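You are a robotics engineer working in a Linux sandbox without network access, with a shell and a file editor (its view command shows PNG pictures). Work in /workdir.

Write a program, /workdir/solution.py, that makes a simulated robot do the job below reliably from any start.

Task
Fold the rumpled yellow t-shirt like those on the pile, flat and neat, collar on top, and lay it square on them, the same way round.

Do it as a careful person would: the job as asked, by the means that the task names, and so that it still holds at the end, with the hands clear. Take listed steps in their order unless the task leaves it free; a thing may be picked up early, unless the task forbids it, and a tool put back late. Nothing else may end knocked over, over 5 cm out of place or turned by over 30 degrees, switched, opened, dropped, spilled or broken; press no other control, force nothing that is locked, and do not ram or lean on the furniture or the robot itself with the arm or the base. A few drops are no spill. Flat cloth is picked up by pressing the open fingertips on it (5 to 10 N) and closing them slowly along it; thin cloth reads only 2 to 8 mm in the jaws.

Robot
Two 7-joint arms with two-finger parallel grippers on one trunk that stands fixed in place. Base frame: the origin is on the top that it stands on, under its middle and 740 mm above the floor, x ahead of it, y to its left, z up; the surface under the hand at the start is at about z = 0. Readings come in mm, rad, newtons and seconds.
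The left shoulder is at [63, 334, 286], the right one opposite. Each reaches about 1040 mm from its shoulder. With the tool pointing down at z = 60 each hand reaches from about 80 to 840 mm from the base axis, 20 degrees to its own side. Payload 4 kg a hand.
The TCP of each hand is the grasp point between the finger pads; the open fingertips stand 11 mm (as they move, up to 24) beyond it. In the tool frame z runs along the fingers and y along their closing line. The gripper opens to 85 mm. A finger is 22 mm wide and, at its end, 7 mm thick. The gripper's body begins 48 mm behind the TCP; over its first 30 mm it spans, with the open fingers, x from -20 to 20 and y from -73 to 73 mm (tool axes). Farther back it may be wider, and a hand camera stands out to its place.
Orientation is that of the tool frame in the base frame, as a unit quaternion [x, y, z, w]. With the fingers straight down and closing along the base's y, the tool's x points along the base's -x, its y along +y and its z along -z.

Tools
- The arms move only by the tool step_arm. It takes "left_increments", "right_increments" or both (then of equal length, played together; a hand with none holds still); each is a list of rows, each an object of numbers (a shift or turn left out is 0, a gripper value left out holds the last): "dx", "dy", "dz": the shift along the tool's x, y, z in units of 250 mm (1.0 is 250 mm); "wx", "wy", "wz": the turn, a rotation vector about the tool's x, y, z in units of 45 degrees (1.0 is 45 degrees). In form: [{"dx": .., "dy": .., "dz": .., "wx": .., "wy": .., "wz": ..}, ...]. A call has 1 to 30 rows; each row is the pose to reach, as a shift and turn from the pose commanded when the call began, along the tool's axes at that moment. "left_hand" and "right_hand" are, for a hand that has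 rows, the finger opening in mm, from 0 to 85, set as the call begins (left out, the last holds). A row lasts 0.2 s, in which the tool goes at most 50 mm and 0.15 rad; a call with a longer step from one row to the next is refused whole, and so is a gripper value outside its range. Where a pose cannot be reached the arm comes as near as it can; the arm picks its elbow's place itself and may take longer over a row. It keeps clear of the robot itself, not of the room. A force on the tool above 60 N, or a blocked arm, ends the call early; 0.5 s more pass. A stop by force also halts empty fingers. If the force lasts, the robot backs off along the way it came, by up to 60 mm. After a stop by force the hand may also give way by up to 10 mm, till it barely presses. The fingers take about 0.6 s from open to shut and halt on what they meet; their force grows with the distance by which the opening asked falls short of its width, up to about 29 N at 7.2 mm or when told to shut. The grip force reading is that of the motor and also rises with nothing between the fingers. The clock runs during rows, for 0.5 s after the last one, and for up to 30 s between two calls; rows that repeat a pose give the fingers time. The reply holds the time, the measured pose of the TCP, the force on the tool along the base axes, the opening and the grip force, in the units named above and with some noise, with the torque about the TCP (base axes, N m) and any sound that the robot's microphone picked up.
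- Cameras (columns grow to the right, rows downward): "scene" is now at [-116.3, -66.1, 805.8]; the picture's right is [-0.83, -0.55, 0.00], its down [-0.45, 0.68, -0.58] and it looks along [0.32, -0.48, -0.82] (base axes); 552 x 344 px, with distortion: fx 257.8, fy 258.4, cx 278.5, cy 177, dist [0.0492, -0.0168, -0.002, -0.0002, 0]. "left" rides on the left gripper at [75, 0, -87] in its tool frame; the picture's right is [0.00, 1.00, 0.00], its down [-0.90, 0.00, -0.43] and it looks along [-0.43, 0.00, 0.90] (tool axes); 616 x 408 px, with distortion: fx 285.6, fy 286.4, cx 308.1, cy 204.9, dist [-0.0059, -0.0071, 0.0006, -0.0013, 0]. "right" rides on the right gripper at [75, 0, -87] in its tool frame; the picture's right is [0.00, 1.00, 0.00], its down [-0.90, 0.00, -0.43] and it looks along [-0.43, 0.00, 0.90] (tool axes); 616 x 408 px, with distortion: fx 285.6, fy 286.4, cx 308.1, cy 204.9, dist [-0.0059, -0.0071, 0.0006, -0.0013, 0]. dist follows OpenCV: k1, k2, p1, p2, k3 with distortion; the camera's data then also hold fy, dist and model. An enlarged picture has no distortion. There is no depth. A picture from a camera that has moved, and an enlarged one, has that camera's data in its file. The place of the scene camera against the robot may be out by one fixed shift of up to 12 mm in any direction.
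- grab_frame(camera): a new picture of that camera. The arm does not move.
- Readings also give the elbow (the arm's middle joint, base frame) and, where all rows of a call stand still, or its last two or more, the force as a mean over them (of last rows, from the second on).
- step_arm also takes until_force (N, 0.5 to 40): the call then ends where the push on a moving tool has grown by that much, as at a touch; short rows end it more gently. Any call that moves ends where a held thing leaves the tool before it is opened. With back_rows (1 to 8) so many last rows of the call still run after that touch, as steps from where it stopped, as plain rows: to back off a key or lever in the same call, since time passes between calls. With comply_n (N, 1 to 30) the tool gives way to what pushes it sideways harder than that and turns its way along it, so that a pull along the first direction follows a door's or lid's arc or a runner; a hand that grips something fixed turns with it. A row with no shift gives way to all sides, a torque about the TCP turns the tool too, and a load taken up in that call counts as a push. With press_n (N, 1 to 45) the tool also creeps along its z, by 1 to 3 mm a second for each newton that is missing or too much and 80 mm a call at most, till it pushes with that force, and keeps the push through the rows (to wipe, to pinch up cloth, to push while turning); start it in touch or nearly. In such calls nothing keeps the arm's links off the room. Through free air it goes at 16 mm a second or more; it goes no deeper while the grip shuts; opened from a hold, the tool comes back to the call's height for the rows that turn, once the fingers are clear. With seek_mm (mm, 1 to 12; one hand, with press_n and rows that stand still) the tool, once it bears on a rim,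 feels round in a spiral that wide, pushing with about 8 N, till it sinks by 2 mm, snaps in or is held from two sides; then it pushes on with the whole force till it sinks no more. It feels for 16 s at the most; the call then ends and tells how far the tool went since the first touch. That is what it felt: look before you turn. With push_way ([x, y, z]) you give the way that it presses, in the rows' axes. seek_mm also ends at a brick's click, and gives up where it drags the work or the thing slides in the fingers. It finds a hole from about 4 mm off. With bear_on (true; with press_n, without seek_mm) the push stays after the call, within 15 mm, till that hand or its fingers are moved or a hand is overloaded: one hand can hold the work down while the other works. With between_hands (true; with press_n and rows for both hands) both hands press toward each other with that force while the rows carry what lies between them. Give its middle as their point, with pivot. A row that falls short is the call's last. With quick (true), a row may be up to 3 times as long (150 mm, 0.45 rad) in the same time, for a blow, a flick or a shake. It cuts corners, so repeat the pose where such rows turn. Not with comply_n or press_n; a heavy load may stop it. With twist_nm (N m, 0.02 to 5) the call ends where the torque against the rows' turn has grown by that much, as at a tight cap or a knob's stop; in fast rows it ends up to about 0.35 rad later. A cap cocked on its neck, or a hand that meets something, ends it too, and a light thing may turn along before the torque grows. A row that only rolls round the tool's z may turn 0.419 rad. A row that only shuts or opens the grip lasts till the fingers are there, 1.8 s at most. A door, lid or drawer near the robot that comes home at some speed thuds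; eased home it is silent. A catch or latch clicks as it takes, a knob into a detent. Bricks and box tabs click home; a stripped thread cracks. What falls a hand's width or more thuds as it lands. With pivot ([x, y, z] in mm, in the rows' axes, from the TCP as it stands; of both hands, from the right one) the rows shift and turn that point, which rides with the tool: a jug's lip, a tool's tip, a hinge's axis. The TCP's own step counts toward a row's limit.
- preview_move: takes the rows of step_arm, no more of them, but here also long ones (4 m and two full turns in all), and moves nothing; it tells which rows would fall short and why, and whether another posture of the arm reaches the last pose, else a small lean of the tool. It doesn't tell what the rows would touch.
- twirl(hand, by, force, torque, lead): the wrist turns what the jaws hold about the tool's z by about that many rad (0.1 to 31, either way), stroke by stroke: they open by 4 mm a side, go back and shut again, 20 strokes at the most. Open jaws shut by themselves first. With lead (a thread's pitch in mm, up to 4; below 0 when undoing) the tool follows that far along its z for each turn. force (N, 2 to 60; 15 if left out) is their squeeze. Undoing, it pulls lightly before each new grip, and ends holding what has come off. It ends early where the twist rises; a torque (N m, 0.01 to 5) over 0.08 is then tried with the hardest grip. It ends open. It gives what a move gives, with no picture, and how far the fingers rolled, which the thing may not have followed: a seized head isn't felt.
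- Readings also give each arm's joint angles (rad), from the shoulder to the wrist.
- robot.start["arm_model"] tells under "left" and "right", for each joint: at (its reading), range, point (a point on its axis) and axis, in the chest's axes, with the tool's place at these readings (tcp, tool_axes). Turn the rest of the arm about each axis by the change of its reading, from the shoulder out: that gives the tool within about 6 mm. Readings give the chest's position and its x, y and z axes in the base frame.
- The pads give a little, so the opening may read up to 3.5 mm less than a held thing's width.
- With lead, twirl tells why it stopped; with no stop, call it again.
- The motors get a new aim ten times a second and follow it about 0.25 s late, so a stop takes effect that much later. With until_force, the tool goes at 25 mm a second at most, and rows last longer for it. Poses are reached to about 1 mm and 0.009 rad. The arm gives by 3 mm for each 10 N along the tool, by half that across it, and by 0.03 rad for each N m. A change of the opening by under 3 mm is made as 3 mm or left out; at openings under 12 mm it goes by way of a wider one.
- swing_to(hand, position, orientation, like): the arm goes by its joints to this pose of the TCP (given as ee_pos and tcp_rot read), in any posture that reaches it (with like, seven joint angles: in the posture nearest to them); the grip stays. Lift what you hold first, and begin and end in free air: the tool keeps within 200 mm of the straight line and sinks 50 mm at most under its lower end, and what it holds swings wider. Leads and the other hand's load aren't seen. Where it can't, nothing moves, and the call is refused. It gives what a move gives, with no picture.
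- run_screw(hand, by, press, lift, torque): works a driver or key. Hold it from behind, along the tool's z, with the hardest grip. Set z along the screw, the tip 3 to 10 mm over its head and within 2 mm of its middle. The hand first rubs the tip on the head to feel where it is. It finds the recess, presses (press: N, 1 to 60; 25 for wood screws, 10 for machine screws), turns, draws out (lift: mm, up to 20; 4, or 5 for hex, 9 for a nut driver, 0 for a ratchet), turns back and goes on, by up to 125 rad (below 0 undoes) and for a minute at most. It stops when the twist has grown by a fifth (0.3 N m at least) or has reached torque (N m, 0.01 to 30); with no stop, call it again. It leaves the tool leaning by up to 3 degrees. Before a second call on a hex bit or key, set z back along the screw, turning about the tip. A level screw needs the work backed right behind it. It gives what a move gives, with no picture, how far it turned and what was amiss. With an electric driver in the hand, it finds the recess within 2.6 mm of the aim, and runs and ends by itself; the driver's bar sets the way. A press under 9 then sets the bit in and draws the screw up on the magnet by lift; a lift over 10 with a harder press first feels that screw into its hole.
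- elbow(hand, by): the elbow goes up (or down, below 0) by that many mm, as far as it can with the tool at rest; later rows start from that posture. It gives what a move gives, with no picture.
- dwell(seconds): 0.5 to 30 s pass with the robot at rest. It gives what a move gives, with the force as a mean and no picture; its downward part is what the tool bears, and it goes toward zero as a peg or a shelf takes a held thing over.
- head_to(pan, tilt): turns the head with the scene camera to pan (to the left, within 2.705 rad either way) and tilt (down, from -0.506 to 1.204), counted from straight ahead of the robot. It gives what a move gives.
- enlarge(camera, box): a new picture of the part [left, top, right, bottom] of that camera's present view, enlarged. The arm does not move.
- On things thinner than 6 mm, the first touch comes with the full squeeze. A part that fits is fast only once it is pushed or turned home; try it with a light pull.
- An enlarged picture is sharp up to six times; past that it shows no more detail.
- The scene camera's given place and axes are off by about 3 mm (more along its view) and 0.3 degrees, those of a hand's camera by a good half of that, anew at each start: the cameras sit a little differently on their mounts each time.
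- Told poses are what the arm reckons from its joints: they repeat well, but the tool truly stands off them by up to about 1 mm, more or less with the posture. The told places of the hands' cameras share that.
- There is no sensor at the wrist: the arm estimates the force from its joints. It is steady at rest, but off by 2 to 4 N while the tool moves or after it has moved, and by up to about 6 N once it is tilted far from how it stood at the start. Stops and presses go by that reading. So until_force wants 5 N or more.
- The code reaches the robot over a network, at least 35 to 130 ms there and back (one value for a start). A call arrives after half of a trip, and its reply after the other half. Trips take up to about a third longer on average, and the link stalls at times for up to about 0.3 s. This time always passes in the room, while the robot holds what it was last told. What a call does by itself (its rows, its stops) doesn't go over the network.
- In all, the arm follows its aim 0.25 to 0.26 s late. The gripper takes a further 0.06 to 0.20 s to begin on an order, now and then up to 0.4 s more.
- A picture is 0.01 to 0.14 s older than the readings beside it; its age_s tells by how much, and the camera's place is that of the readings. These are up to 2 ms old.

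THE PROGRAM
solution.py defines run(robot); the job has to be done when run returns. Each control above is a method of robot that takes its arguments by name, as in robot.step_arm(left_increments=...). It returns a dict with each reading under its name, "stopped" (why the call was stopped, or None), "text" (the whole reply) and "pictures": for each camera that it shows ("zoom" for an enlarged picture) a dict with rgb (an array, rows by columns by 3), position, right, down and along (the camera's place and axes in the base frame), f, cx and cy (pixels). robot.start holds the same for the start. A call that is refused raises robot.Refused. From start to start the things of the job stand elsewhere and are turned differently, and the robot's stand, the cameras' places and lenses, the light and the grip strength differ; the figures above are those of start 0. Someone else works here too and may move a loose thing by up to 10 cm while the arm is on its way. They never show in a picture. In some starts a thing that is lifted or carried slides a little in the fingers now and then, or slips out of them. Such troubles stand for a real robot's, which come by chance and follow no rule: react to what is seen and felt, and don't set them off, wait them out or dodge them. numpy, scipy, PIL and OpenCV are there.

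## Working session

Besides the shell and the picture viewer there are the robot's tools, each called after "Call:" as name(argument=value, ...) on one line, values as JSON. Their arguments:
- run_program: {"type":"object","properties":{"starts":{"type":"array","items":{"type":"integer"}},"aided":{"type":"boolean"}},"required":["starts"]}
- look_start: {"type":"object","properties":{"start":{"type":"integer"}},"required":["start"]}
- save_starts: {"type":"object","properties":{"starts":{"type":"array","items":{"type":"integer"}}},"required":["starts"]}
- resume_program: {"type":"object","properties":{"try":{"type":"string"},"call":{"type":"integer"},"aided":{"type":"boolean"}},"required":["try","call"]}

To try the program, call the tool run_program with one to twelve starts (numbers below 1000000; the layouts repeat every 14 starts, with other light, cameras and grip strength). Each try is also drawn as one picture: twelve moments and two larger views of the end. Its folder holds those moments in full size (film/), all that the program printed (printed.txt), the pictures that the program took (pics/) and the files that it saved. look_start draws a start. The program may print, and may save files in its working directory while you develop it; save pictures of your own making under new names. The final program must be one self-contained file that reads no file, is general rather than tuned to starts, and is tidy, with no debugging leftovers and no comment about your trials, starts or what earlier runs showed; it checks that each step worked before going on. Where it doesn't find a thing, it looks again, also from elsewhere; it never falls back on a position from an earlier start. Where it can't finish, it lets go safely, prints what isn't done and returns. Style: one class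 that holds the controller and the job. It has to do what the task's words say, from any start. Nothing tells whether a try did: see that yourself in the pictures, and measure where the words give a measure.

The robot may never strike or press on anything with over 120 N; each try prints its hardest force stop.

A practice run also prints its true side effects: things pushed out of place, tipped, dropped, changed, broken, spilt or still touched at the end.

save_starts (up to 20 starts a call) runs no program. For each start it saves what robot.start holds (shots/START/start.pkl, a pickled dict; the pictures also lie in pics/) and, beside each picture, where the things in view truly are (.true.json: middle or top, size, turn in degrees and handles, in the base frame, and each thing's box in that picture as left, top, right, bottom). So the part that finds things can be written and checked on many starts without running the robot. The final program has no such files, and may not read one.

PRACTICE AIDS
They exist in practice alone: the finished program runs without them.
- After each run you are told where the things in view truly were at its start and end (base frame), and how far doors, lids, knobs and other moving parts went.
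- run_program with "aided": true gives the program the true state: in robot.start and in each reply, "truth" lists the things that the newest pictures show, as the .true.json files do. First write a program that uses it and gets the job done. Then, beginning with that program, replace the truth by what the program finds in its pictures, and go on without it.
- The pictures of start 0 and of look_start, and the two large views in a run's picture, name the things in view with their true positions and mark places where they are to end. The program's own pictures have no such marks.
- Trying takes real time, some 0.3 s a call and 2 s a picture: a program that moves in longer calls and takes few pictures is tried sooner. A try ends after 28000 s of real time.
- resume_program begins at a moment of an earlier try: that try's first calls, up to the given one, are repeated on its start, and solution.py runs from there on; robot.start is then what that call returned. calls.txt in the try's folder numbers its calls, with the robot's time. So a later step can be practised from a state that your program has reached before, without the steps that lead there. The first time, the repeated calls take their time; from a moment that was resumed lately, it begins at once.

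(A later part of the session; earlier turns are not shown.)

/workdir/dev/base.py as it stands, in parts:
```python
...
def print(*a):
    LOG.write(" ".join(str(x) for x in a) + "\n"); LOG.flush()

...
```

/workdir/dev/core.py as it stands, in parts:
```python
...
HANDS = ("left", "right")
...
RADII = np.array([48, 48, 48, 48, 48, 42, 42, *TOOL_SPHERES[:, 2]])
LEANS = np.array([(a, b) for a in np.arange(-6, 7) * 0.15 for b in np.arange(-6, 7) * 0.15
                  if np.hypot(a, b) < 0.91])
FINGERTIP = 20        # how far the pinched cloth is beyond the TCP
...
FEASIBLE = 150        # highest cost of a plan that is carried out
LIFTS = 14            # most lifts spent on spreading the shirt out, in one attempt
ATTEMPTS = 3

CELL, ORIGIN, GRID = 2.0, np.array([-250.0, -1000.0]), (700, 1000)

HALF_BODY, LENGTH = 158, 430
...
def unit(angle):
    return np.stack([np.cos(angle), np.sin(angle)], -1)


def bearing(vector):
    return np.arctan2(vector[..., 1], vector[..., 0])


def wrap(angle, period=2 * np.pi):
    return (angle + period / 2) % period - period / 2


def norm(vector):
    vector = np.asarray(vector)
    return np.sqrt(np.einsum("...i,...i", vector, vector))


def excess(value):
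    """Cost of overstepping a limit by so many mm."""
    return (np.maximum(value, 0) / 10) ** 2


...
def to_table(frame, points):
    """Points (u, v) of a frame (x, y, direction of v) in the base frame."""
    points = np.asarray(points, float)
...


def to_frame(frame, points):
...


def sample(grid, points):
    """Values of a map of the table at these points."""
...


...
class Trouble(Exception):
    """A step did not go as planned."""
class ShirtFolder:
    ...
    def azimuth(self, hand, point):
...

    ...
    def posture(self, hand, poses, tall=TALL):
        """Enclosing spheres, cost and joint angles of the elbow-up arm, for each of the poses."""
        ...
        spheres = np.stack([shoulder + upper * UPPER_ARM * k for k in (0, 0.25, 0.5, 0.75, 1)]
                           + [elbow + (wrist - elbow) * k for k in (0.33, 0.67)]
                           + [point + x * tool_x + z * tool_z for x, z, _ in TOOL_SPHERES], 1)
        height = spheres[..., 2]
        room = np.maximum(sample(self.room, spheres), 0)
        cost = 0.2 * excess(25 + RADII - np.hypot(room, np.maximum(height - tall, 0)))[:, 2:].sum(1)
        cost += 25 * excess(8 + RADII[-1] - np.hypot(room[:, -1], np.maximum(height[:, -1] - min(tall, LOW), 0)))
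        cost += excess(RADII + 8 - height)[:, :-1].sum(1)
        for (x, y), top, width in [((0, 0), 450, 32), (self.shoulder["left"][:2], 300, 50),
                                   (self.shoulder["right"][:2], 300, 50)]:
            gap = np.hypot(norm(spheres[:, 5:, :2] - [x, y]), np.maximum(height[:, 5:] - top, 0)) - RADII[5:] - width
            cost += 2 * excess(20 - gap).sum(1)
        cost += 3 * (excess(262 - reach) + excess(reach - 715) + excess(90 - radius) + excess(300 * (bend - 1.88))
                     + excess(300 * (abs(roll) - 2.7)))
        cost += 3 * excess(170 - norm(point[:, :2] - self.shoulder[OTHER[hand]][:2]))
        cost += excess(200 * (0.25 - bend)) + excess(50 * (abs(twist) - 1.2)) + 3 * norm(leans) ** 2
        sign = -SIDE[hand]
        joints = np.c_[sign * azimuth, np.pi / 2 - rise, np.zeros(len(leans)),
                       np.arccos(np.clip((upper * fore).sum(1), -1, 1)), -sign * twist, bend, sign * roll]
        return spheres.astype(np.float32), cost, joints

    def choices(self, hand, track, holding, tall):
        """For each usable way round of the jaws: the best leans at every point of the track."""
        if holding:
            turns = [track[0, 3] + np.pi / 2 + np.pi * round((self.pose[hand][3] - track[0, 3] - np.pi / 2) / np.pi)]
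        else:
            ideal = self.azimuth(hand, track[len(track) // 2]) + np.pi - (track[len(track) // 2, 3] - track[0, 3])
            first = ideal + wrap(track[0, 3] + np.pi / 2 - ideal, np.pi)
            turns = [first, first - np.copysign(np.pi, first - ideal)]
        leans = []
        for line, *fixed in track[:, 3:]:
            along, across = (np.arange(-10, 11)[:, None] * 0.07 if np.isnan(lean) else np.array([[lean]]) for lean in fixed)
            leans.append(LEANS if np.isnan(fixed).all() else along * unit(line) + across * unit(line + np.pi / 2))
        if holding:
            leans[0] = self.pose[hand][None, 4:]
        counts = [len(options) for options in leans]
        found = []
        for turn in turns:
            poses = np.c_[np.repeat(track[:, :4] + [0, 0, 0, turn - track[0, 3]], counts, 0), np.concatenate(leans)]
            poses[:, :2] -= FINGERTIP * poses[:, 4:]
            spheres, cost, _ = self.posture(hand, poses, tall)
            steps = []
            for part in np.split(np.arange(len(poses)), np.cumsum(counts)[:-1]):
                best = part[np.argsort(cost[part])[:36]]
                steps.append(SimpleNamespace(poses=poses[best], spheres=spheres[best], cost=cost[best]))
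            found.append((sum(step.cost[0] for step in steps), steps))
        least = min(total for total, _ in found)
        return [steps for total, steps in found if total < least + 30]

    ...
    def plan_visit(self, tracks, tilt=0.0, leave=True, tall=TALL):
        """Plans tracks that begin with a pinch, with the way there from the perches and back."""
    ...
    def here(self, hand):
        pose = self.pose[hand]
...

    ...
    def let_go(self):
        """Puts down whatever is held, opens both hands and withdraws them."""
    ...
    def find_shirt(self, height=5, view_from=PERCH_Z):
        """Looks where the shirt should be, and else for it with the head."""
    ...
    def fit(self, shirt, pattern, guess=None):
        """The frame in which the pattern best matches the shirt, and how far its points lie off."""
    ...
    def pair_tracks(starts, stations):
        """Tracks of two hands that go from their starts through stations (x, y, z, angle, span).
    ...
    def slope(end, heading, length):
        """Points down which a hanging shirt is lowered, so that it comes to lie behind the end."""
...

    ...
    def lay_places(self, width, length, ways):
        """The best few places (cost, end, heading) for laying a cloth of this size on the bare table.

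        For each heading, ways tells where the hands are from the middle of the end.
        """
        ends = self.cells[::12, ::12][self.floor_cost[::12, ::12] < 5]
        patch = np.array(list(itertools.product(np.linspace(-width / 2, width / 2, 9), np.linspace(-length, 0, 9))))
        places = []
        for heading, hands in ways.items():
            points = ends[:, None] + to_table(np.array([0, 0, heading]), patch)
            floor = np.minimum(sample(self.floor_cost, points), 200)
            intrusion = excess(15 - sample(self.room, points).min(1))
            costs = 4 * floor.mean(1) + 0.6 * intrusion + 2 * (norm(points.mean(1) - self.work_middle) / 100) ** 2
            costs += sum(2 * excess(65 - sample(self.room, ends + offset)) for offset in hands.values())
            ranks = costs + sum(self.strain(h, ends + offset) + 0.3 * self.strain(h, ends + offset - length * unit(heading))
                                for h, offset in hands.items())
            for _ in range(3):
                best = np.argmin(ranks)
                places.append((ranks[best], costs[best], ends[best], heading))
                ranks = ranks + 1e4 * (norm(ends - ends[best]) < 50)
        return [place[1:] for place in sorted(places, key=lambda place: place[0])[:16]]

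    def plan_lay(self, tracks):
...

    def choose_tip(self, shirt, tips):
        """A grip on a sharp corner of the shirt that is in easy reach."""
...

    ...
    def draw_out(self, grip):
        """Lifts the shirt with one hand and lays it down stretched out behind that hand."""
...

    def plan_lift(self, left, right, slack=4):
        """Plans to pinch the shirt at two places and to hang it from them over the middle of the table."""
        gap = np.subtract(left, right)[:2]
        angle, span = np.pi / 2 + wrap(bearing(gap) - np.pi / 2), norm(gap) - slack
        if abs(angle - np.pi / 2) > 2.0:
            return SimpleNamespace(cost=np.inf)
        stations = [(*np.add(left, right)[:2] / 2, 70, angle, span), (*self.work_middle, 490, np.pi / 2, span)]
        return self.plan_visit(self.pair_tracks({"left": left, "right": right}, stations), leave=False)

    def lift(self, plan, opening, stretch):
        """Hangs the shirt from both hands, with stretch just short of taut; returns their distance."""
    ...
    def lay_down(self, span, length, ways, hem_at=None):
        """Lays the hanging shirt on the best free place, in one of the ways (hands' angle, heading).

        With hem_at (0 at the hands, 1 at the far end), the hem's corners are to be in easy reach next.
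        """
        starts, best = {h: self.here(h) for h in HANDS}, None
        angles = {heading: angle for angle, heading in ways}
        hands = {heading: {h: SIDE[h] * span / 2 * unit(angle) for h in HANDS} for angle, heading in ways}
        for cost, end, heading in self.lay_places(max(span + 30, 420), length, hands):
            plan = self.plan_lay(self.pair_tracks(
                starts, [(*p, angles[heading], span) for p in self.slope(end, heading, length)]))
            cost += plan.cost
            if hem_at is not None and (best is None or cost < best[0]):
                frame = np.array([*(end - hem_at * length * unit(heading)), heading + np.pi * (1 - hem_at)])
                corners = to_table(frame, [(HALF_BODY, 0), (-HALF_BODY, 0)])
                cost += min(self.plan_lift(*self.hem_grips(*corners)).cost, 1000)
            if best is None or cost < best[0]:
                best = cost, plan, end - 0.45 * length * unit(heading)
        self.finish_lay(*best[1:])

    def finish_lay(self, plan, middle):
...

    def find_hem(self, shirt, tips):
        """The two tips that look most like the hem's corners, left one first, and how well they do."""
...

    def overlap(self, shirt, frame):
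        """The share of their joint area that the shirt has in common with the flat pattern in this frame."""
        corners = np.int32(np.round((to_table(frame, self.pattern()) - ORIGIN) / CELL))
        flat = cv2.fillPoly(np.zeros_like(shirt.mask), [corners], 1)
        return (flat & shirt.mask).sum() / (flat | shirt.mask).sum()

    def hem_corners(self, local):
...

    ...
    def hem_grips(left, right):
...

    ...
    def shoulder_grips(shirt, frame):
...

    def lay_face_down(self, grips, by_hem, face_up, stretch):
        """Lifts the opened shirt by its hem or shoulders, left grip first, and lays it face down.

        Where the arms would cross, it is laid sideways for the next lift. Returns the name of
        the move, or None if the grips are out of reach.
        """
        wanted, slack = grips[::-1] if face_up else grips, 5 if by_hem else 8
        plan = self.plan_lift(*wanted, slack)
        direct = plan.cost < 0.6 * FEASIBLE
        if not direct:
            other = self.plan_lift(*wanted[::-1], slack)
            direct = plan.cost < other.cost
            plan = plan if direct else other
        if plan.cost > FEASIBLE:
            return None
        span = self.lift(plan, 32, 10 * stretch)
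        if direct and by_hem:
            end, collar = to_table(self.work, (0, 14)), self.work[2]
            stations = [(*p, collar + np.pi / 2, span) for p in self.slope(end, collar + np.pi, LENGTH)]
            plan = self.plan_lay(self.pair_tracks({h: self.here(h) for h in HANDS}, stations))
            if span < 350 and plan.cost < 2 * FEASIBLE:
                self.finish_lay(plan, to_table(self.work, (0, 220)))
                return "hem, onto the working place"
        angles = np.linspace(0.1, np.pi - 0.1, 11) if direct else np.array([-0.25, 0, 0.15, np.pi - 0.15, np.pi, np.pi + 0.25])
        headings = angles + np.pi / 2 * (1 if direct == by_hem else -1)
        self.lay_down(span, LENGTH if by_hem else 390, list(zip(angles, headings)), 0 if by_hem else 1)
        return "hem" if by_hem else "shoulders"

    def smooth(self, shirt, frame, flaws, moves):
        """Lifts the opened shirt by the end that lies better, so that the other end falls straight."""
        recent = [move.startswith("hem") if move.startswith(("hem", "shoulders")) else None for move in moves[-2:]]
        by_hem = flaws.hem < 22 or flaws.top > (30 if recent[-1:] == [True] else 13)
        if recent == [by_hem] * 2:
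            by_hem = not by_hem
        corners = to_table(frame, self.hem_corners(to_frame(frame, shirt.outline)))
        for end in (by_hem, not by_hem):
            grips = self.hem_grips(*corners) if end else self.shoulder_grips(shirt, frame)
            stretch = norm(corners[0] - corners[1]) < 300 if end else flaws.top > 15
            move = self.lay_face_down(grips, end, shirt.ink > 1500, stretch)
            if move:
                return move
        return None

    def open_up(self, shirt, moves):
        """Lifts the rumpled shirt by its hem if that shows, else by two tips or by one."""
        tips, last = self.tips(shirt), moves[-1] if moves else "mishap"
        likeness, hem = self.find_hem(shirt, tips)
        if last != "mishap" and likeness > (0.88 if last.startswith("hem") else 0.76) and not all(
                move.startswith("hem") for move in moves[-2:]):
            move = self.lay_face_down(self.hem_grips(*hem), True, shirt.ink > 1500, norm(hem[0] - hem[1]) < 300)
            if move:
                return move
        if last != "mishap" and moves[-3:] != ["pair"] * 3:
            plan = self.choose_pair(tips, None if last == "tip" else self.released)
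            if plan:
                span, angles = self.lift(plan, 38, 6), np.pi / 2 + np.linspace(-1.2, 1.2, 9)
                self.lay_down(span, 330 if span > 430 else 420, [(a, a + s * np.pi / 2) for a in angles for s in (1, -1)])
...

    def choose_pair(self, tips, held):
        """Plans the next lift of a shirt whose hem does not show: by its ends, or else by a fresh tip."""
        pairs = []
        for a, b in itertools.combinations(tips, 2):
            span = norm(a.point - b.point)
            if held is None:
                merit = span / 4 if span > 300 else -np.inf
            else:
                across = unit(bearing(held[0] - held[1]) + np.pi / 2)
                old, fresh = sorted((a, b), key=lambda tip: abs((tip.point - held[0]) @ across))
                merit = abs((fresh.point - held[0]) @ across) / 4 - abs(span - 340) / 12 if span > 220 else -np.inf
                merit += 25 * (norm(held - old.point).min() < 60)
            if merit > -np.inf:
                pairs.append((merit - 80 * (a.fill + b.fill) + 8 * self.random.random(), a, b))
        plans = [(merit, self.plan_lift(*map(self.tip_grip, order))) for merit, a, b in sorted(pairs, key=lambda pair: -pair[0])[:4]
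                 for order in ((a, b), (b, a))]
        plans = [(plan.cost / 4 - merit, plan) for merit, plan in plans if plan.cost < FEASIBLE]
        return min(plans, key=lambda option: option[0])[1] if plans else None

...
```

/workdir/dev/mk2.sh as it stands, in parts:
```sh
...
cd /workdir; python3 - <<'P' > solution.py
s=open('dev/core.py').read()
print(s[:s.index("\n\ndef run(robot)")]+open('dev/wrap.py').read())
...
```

View /workdir/v/s.png

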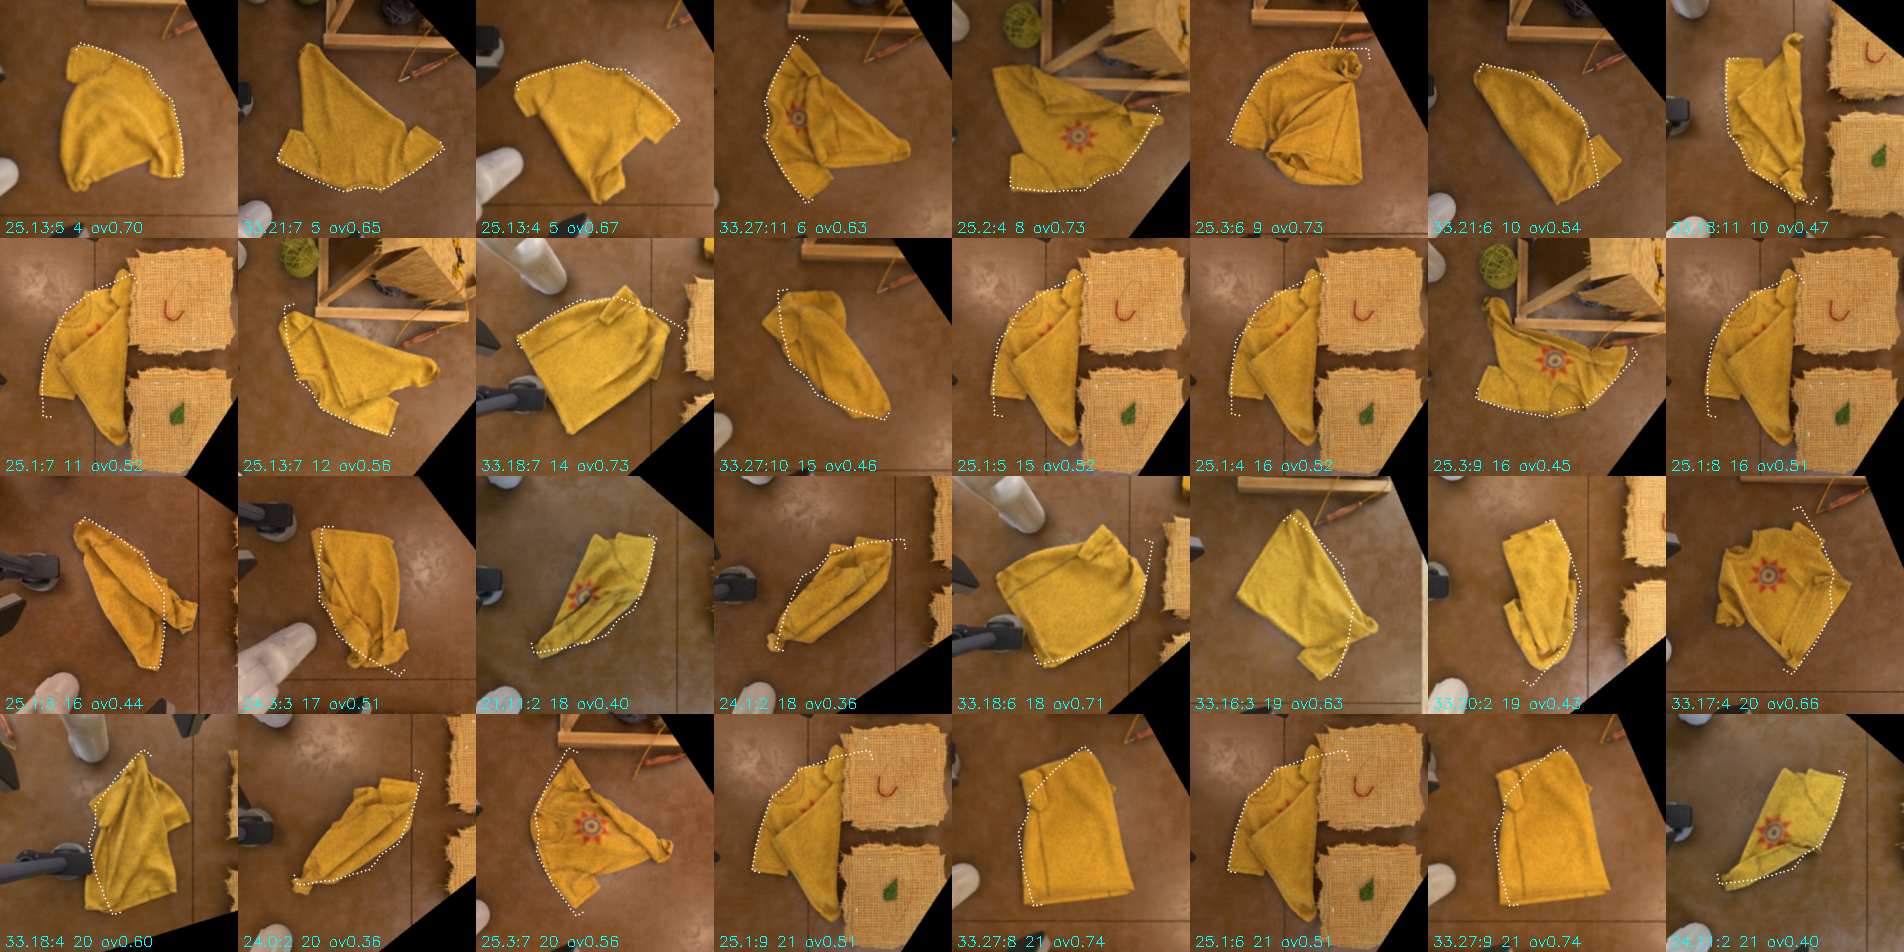

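```bash
cd /workdir; grep -B14 -m1 'TROUBLE in pinch' runs/033_start27/log.txt | cut -c1-330; grep -h "out of reach" runs/033_*/log.txt | grep -v "robot's body" | sed -E 's/[0-9.]+/N/g' | sort | uniq -c; cat dev/t14.py
```

```text
[416s 1744r] > open_up ({area=108500.00 box=((364.22, 176.94), (424.10, 316.28), 82.65) middle=[366.89 193.7 ] squareness=0.81 ink=0.00}, (tip, pair, pair, hem, onto the working place, hem, onto the working place, pair, hem))
   < tips ({point=[546. 354.] fill=0.31}, {point=[234. 394.] fill=0.32}, {point=[226.  26.] fill=0.32}, {point=[494.  66.] fill=0.32}, {point=[414. -42.] fill=0.38})
   < find_hem (0.93, ([546. 354.], [234. 394.]))
[416s 1744r] > lay_face_down (((534.94, 346.34, 28, 1.44), (242.77, 383.80, 28, 1.44)), True, False, False)
[416s 1744r] > lift ({cost=75.59}, 32, 0)
[416s 1744r] > pinch ({cost=75.59}, 32)
  #176 [419.0] swin 0 {'hand': 'left'} |l [244, 336, 540] F=[-1.2, 1.4, -1.2] w=85.3 g=0.0 j=[-0.1, -0.4, 0.0, 1.4, -0.0, 1.8, 0.2] 
  #177 [424.0] swin 0 {'hand': 'right'} |r [107, -152, 540] F=[0.6, -0.3, -0.9] w=39.9 g=0.1 j=[1.1, -0.4, 0.0, 1.4, -0.1, 1.9, -1.3] 
  #178 [428.1] step 9 {'quick': True, 'left_hand': 32.0, 'right_hand': 32.0} |l [529, 347, 109] F=[-0.7, 1.5, 0.3] w=31.9 g=0.0 j=[-0.1, 0.5, -0.1, 2.0, -0.1, 0.4, 0.2] |r [244, 382, 118] F=[0.1, -0.4, 1.2] w=31.9 g=0.0 j=[1.3, 1.4, -0.1, 0.0, -0.1, 1.7, -1.4] 
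    NOTE ['right hand out of reach, approached as far as the arm can: row 9 (row 9: joint 4 at its end (1 is at the shoulder); short by 11.0 mm and 0.07 rad)']
  #179 [428.9] step 1 {'quick': True, 'left_hand': 32.0, 'right_hand': 32.0} |l [529, 346, 108] F=[-0.4, 1.2, 0.1] w=31.9 g=0.2 j=[-0.1, 0.5, -0.1, 2.0, -0.1, 0.4, 0.3] |r [244, 381, 118] F=[-0.9, 1.1, -0.6] w=31.9 g=0.1 j=[1.3, 1.4, -0.0, 0.0, -0.0, 1.7, -1.4] 
    NOTE ['right hand out of reach, approached as far as the arm can: row 1 (row 1: joint 4 at its end (1 is at the shoulder); short by 9.0 mm and 0.052 rad)']
  #180 [429.6] step 1 {'quick': True, 'left_hand': 32.0, 'right_hand': 32.0} |l [529, 347, 108] F=[0.0, 0.8, 0.2] w=31.9 g=0.2 j=[-0.1, 0.5, -0.1, 2.0, -0.1, 0.4, 0.2] |r [244, 381, 116] F=[-0.4, 1.0, -0.8] w=31.9 g=0.1 j=[1.3, 1.4, -0.0, 0.0, -0.0, 1.7, -1.4] 
    NOTE ['right hand out of reach, approached as far as the arm can: row 1 (row 1: joint 4 at its end (1 is at the shoulder); short by 9.0 mm and 0.052 rad)']
  TROUBLE in pinch an arm was held up
      3     NOTE ['right hand out of reach, approached as far as the arm can: row N (row N: joint N at its end (N is at the shoulder); short by N mm and N rad)']
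import sys; sys.path.insert(0,'dev')
from smoke import *
ims=[]
for s in map(int,sys.argv[1:]):
    f,heap,pic=setup(s); f.robot=Kin(f.robot.start); f.reply=f.robot.dwell(); f.withdraw()
    t=time.time(); f.choose_work_place(); print(s,'work',f.work,'mid',f.work_middle,round(time.time()-t),[round(c) for c in f.work_costs(f.work)])
    im=f.overhead(pic,0)[0].astype(np.uint8).copy(); im[f.room<0]//=2
    cv2.polylines(im,[np.array([px(p) for p in to_table(f.work,f.pattern())])],True,(255,255,255),1)
    def fin(plan,middle):
        e=[P[plan.marks[-4]][:2] for P in plan.poses.values()]
        print('     cost',round(plan.cost),'ends',np.round(e).tolist(),'mid',np.round(middle),round(time.time()-t,1))
        c=tuple(int(x) for x in np.random.randint(80,255,3))
        cv2.polylines(im,[np.array([px(p) for p in (*e,2.2*middle-1.2*np.mean(e,0))])],True,c,1)
    f.finish_lay=fin
    def hang(span):
        g=[(*(f.work_middle+[0,k*span/2]),TOUCH_Z,k*1.2) for k in (1,-1)]
        p=f.plan_lift(*g); f.pose={h:P[-1] for h,P in p.poses.items()}; return round(p.cost)
    angles=np.pi/2+np.linspace(-1.2,1.2,9)
    for span in (240,330,420,440,520):
        print('  span',span,hang(span)); t=time.time()
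        f.lay_down(span,330 if span>430 else 420,[(a,a+k*np.pi/2) for a in angles for k in (1,-1)])
    for name,ang,sg,L,at in (('sh direct',np.linspace(.1,np.pi-.1,11),-1,390,1),('hem ind',np.array([-0.25,0,0.15,np.pi-.15,np.pi,np.pi+.25]),-1,430,0),('sh ind',np.array([-0.25,0,0.15,np.pi-.15,np.pi,np.pi+.25]),1,390,1)):
        print('  ',name,hang(285)); t=time.time(); f.lay_down(285,L,list(zip(ang,ang+sg*np.pi/2)),at)
    f.withdraw(); heap.depth=depth_map(heap.mask); t=time.time()
    def pin(plan,o):
        (h,P),=plan.poses.items(); print('   draw',h,round(plan.cost),P[plan.marks[3]],P[plan.marks[-4]],round(time.time()-t)); raise Trouble
    f.pinch=pin
    with suppress(Trouble): f.draw_out(f.choose_tip(heap,f.tips(heap)))
    print(f.shirt_at)
    ims.append(cv2.resize(up(im),None,fx=0.8,fy=0.8))
sheet(ims,3,f'v/s{sys.argv[1]}.png')
```

```bash
cd /workdir; cp dev/core.py dev/core_v5.py; python3 - <<'E'
s=open('dev/core.py').read()
def rep(a,b,n=1):
    global s
    assert s.count(a)==n,(s.count(a),a)
    s=s.replace(a,b)
rep('''ATTEMPTS = 3
''','''ATTEMPTS = 3
# What a lift was: by which parts the shirt was taken, whether it then went onto the working place.
TIP, PAIR, SHOULDERS, HEM, HEM_TO_WORK, MISHAP = "tip", "pair", "shoulders", "hem", "hem to work", "mishap"
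''')
rep('''        for (x, y), top, width in [((0, 0), 450, 32), (self.shoulder["left"][:2], 300, 50),
                                   (self.shoulder["right"][:2], 300, 50)]:
            gap = np.hypot(norm(spheres[:, 5:, :2] - [x, y]), np.maximum(height[:, 5:] - top, 0)) - RADII[5:] - width
            cost += 2 * excess(20 - gap).sum(1)
        cost += 3 * (excess(262 - reach) + excess(reach - 715) + excess(90 - radius) + excess(300 * (bend - 1.88))
                     + excess(300 * (abs(roll) - 2.7)))
''','''        for place, top, width, weight in [*HEAD_POST, *((self.shoulder[h][:2], 300, 70, 2) for h in HANDS)]:
            gap = np.hypot(norm(spheres[:, 5:, :2] - place), np.maximum(height[:, 5:] - top, 0)) - RADII[5:] - width
            cost += weight * excess(-gap).sum(1)
        cost += 3 * (excess(262 - reach) + excess(reach - 715) + 12 * excess(reach - 726) + excess(90 - radius)
                     + excess(300 * (bend - 1.88)) + excess(300 * (abs(roll) - 2.7)))
''')
rep('''LEANS = np.array(''','''# Upright cylinders to keep out of, round the post of the head: place, top, radius, weight.
HEAD_POST = [((0, 0), 450, 55, 2), ((0, 0), 450, 42, 14), ((-45, 0), 900, 50, 10)]
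LEANS = np.array(''')
rep('''            poses[:, :2] -= FINGERTIP * poses[:, 4:]
            spheres, cost, _ = self.posture(hand, poses, tall)
''','''            poses[:, :2] -= FINGERTIP * poses[:, 4:]
            # Near the end of the wrist's range the jaws lag behind, and the cloth takes the twist.
            roll = poses[:, 3] - self.azimuth(hand, poses) - np.pi
            lag = roll - np.clip(roll, -2.5, 2.5)
            lag[0] *= not holding
            poses[:, 3] -= lag
            spheres, cost, _ = self.posture(hand, poses, tall)
            cost += 14 * lag ** 2
''')
rep('''        return [steps for total, steps in found if total < least + 30]''','''        return [steps for total, steps in found if total < least + 30]''')
rep('''        patch = np.array(list(itertools.product(np.linspace(-width / 2, width / 2, 9), np.linspace(-length, 0, 9))))
''','''        patch = np.array(list(itertools.product(np.linspace(-width / 2, width / 2, 13), np.linspace(-length, 30, 13))))
''')
rep('''            intrusion = excess(15 - sample(self.room, points).min(1))
            costs = 4 * floor.mean(1) + 0.6 * intrusion + 2''','''            intrusion = excess(22 - sample(self.room, points).min(1))
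            costs = 4 * floor.mean(1) + 3 * intrusion + 2''')
rep('''    def plan_lift(self, left, right, slack=4):
        """Plans to pinch the shirt at two places and to hang it from them over the middle of the table."""
''','''    def work_stations(self, span):
        """Stations through which the hem is led to lay the shirt on the working place."""
        points = self.slope(to_table(self.work, (0, 14)), self.work[2] + np.pi, LENGTH)
        return [(*point, self.work[2] + np.pi / 2, span) for point in points]

    def plan_lift(self, left, right, slack=4, to_work=False):
        """Plans to pinch the shirt at two places and to hang it from them over the middle of the table.

        With to_work, the plan allows for laying it on the working place afterwards.
        """
''')
rep('''        return self.plan_visit(self.pair_tracks({"left": left, "right": right}, stations), leave=False)
''','''        starts = {"left": left, "right": right}
        plan = self.plan_visit(self.pair_tracks(starts, stations + self.work_stations(span) * to_work), leave=False)
        plan.marks = plan.marks[:3 + len(self.pair_tracks(starts, stations)["left"])]
        return plan
''')
rep('''min(self.plan_lift(*self.hem_grips(*corners)).cost, 1000)''','''min(self.plan_lift(*self.hem_grips(*corners), to_work=True).cost, 1000)''')
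rep('''    def overlap(self, shirt, frame):''','''    def find_shoulders(self, shirt, tips):
        """The frame of a shirt whose sleeves and shoulders lie spread out, or None."""
        pattern = self.pattern()
        chest = np.array(list(itertools.product(np.linspace(-130, 130, 7), np.linspace(270, 370, 4))))
        best = 9.5, None
        for left, right in itertools.permutations(tips, 2):
            if 380 < norm(left.point - right.point) < 530:
                angle = bearing(left.point - right.point) - np.pi / 2
                guess = np.array([*((left.point + right.point) / 2 - 310 * unit(angle)), angle])
                frame, off = self.fit(shirt, pattern[pattern[:, 1] > 300], guess)
                misfit = np.percentile(abs(off), 80) + 100 * (1 - sample(shirt.mask, to_table(frame, chest)).mean())
                if misfit < best[0]:
                    best = misfit, frame
        return best[1]

    def overlap(self, shirt, frame):''')
a=s.index('        span = self.lift(plan, 32, 10 * stretch)')
b=s.index('    def choose_pair')
s=s[:a]+'''        if direct and by_hem:
            plan = min(self.plan_lift(*wanted, slack, True), plan, key=lambda option: option.cost + 2 * FEASIBLE * (option is plan))
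        span = self.lift(plan, 32, 10 * stretch)
        if direct and by_hem:
            plan = self.plan_lay(self.pair_tracks({h: self.here(h) for h in HANDS}, self.work_stations(span)))
            if span < 350 and plan.cost < 2 * FEASIBLE:
                self.finish_lay(plan, to_table(self.work, (0, 220)))
                return HEM_TO_WORK
        angles = np.linspace(0.1, np.pi - 0.1, 11) if direct else np.array([-0.25, 0, 0.15, np.pi - 0.15, np.pi, np.pi + 0.25])
        headings = angles + np.pi / 2 * (1 if direct == by_hem else -1)
        self.lay_down(span, LENGTH if by_hem else 390, list(zip(angles, headings)), 0 if by_hem else 1)
        return HEM if by_hem else SHOULDERS

    def smooth(self, shirt, frame, flaws, moves):
        """Lifts the opened shirt by the end that lies better, so that the other end falls straight."""
        recent = [{HEM: True, HEM_TO_WORK: True, SHOULDERS: False}.get(move) for move in moves[-2:]]
        by_hem = flaws.hem < 22 or flaws.top > (30 if recent[-1:] == [True] else 13)
        if recent == [by_hem] * 2 and moves[-1] != HEM or moves[-3:] == [HEM] * 3:
            by_hem = not by_hem
        if moves[-1:] == [MISHAP] and self.random.random() < 0.5:
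            by_hem = not by_hem
        corners = to_table(frame, self.hem_corners(to_frame(frame, shirt.outline)))
        for end in (by_hem, not by_hem):
            grips = self.hem_grips(*corners) if end else self.shoulder_grips(shirt, frame)
            stretch = norm(corners[0] - corners[1]) < 300 if end else flaws.top > 15
            move = self.lay_face_down(grips, end, shirt.ink > 1500, stretch)
            if move:
                return move
        return None

    def open_up(self, shirt, moves):
        """Lifts the rumpled shirt by its shoulders or hem if they show, else by two tips or by one."""
        tips, last = self.tips(shirt), moves[-1] if moves else MISHAP
        face_up, move, held = shirt.ink > 1500, None, self.released
        if last not in (MISHAP, SHOULDERS):
            frame = self.find_shoulders(shirt, tips)
            if frame is not None:
                move = self.lay_face_down(self.shoulder_grips(shirt, frame), False, face_up, False)
        if last in (HEM, HEM_TO_WORK):
            # The hem was held away from its seams: the next hold is at the other end.
            across = unit(bearing(held[0] - held[1]) + np.pi / 2)
            tips = [tip for tip in tips if abs((tip.point - held[0]) @ across) > 200] or tips
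        elif last != MISHAP and not move:
            likeness, hem = self.find_hem(shirt, tips)
            if likeness > 0.76:
                move = self.lay_face_down(self.hem_grips(*hem), True, face_up, norm(hem[0] - hem[1]) < 300)
        if move:
            return move
        if last != MISHAP and moves[-3:] != [PAIR] * 3:
            plan = self.choose_pair(tips, held if last in (PAIR, SHOULDERS) else None)
            if plan:
                span, angles = self.lift(plan, 38, 6), np.pi / 2 + np.linspace(-1.2, 1.2, 9)
                self.lay_down(span, 330 if span > 430 else 420, [(a, a + s * np.pi / 2) for a in angles for s in (1, -1)])
                return PAIR
        self.draw_out(self.choose_tip(shirt, tips))
        return TIP

    def spread_out(self):
        """Lifts and lays the shirt until it lies flat, face down, on the working place."""
        moves = []
        for _ in range(LIFTS):
            shirt = self.find_shirt()
            frame, move = self.fit(shirt, self.pattern())[0], None
            try:
                if self.overlap(shirt, frame) > 0.76 and moves[-2:] != [MISHAP] * 2:
                    frame, flaws = self.flaws(shirt, frame)
                    slack = 2 * (moves.count(HEM_TO_WORK) - 1)
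                    if (moves[-1:] == [HEM_TO_WORK] and shirt.ink < 300 and max(flaws.sides, flaws.top) < 12 + slack
                            and flaws.hem < 18 + 3 * slack and flaws.sleeves < 58 + 2 * slack
                            and abs(wrap(frame[2] - self.work[2])) < 0.4):
                        return shirt, frame
                    move = self.smooth(shirt, frame, flaws, moves)
                moves.append(move or self.open_up(shirt, moves))
            except Trouble as trouble:
                print(f"Trying again: {trouble}.")
                self.let_go()
                moves.append(MISHAP)
        raise Trouble("the shirt would not lie flat")

'''+s[b:]
rep("merit = span / 4 if span > 300 else -np.inf","merit = span / 4 if span > 200 else -np.inf")
open('dev/core.py','w').write(s)
E
export OMP_NUM_THREADS=1; (python3 dev/t14.py 0 4 11 > /tmp/a.txt 2>&1 &  python3 dev/t14.py 2 7 > /tmp/b.txt 2>&1; wait); cat /tmp/a.txt /tmp/b.txt; python3 -c "
import cv2,numpy as np
a=cv2.imread('v/s0.png');b=cv2.imread('v/s2.png'); cv2.imwrite('v/s.png',np.vstack([a,b]))"
```

```text
0 work [198.   216.    -1.19] mid [300.   6.] 16 [15, 22, 48, 13]
  span 240 2
     cost 7 ends [[70.0, -141.0], [294.0, -224.0]] mid [250.  -8.] 0.7
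  span 330 5
     cost 12 ends [[464.0, 170.0], [467.0, -163.0]] mid [281.   8.] 0.6
  span 420 4
     cost 17 ends [[464.0, 215.0], [467.0, -202.0]] mid [281.   8.] 0.6
  span 440 3
     cost 5 ends [[481.0, 143.0], [357.0, -274.0]] mid [280. -20.] 0.6
  span 520 2
     cost 10 ends [[496.0, 289.0], [345.0, -216.0]] mid [280.  76.] 0.7
   sh direct 3
     cost 11 ends [[467.0, 126.0], [467.0, -164.0]] mid [294. -16.] 1.4
   hem ind 3
     cost 65 ends [[95.0, 114.0], [368.0, 187.0]] mid [278. -35.] 0.8
   sh ind 3
     cost 31 ends [[188.0, -192.0], [461.0, -128.0]] mid [283.  10.] 2.1
   draw right 5 [ 295.85 -359.08   28.      4.19   -0.07   -0.12] [326.   224.    32.     5.45   0.     0.  ] 1
[ 355.76 -447.76]
4 work [136.   224.    -1.13] mid [254.   0.] 28 [61, 28, 123, 47]
  span 240 3
     cost 11 ends [[368.0, 149.0], [368.0, -88.0]] mid [185.  32.] 0.7
  span 330 3
     cost 18 ends [[392.0, 146.0], [392.0, -178.0]] mid [209. -16.] 0.7
  span 420 7
     cost 25 ends [[368.0, 212.0], [371.0, -199.0]] mid [185.   8.] 0.6
  span 440 8
     cost 11 ends [[368.0, 222.0], [371.0, -209.0]] mid [226.   8.] 0.6
  span 520 4
     cost 19 ends [[424.0, 334.0], [273.0, -165.0]] mid [208. 124.] 0.6
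   sh direct 3
     cost 7 ends [[385.0, -24.0], [312.0, -296.0]] mid [ 182. -109.] 1.6
   hem ind 3
     cost 222 ends [[47.0, 159.0], [320.0, 232.0]] mid [230.  13.] 1.4
   sh ind 3
     cost 127 ends [[372.0, 203.0], [100.0, 191.0]] mid [230.  24.] 2.1
   draw right 6 [ 257.39 -351.48   28.      3.93   -0.2    -0.2 ] [302.   248.    32.     5.23   0.     0.  ] 1
[ 306.1 -444.1]
11 work [246.   224.    -1.25] mid [350.  -2.] 12 [17, 17, 9, 10]
  span 240 4
     cost 4 ends [[537.0, -61.0], [352.0, -211.0]] mid [329.  12.] 0.8
  span 330 6
     cost 3 ends [[494.0, 149.0], [491.0, -181.0]] mid [305. -16.] 0.7
  span 420 2
     cost 14 ends [[580.0, -11.0], [351.0, -357.0]] mid [314. -77.] 0.7
  span 440 2
     cost 3 ends [[539.0, 204.0], [539.0, -236.0]] mid [394. -16.] 0.6
  span 520 2
     cost 3 ends [[568.0, 232.0], [417.0, -264.0]] mid [352.  28.] 0.6
   sh direct 5
     cost 5 ends [[553.0, -21.0], [336.0, -203.0]] mid [335.  24.] 2.0
   hem ind 5
     cost 11 ends [[232.0, 173.0], [516.0, 176.0]] mid [374. -18.] 1.8
   sh ind 5
     cost 9 ends [[208.0, -136.0], [492.0, -136.0]] mid [350.  40.] 1.9
   draw right 3 [ 404.35 -404.92   28.      1.31    0.     -0.  ] [206.    80.    32.     2.75   0.     0.  ] 1
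[ 474.51 -493.47]
2 work [184.     8.     0.56] mid [396. 128.] 18 [27, 29, 5, 10]
  span 240 3
     cost 6 ends [[426.0, 344.0], [559.0, 149.0]] mid [338. 141.] 0.9
  span 330 3
     cost 6 ends [[377.0, 357.0], [560.0, 88.0]] mid [314. 117.] 0.9
  span 420 6
     cost 14 ends [[613.0, 253.0], [375.0, -90.0]] mid [338. 187.] 0.7
  span 440 9
     cost 9 ends [[594.0, 145.0], [244.0, -123.0]] mid [330. 124.] 0.6
  span 520 235
     cost 16 ends [[592.0, 318.0], [108.0, 130.0]] mid [404.  86.] 0.6
   sh direct 3
     cost 5 ends [[391.0, 343.0], [546.0, 105.0]] mid [324. 127.] 1.4
   hem ind 3
     cost 29 ends [[461.0, -69.0], [188.0, -5.0]] mid [374. 147.] 1.6
   sh ind 3
     cost 21 ends [[560.0, 309.0], [287.0, 373.0]] mid [379. 174.] 2.0
   draw left 4 [475.5  306.45  28.     2.62   0.     0.  ] [206.   -64.    32.     1.46   0.     0.  ] 1
[567.31 368.94]
7 work [182.    -8.     0.69] mid [396. 138.] 11 [27, 38, 5, 14]
  span 240 3
     cost 8 ends [[352.0, 419.0], [534.0, 269.0]] mid [329. 196.] 0.8
  span 330 3
     cost 11 ends [[320.0, 447.0], [569.0, 241.0]] mid [329. 196.] 0.7
  span 420 11
     cost 14 ends [[634.0, 253.0], [393.0, -90.0]] mid [362. 187.] 0.7
  span 440 19
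     cost 9 ends [[567.0, 286.0], [322.0, -75.0]] mid [323. 188.] 0.9
  span 520 138
     cost 20 ends [[599.0, 194.0], [188.0, -124.0]] mid [306. 148.] 0.9
   sh direct 3
     cost 10 ends [[360.0, 411.0], [574.0, 229.0]] mid [359. 184.] 1.4
   hem ind 3
     cost 43 ends [[413.0, -69.0], [140.0, -5.0]] mid [326. 147.] 1.8
   sh ind 3
     cost 12 ends [[588.0, 389.0], [306.0, 386.0]] mid [446. 216.] 2.0
   draw left 4 [508.03 281.22  28.     2.71   0.     0.  ] [494.   272.    32.     2.68   0.     0.  ] 1
[595.03 348.55]
```

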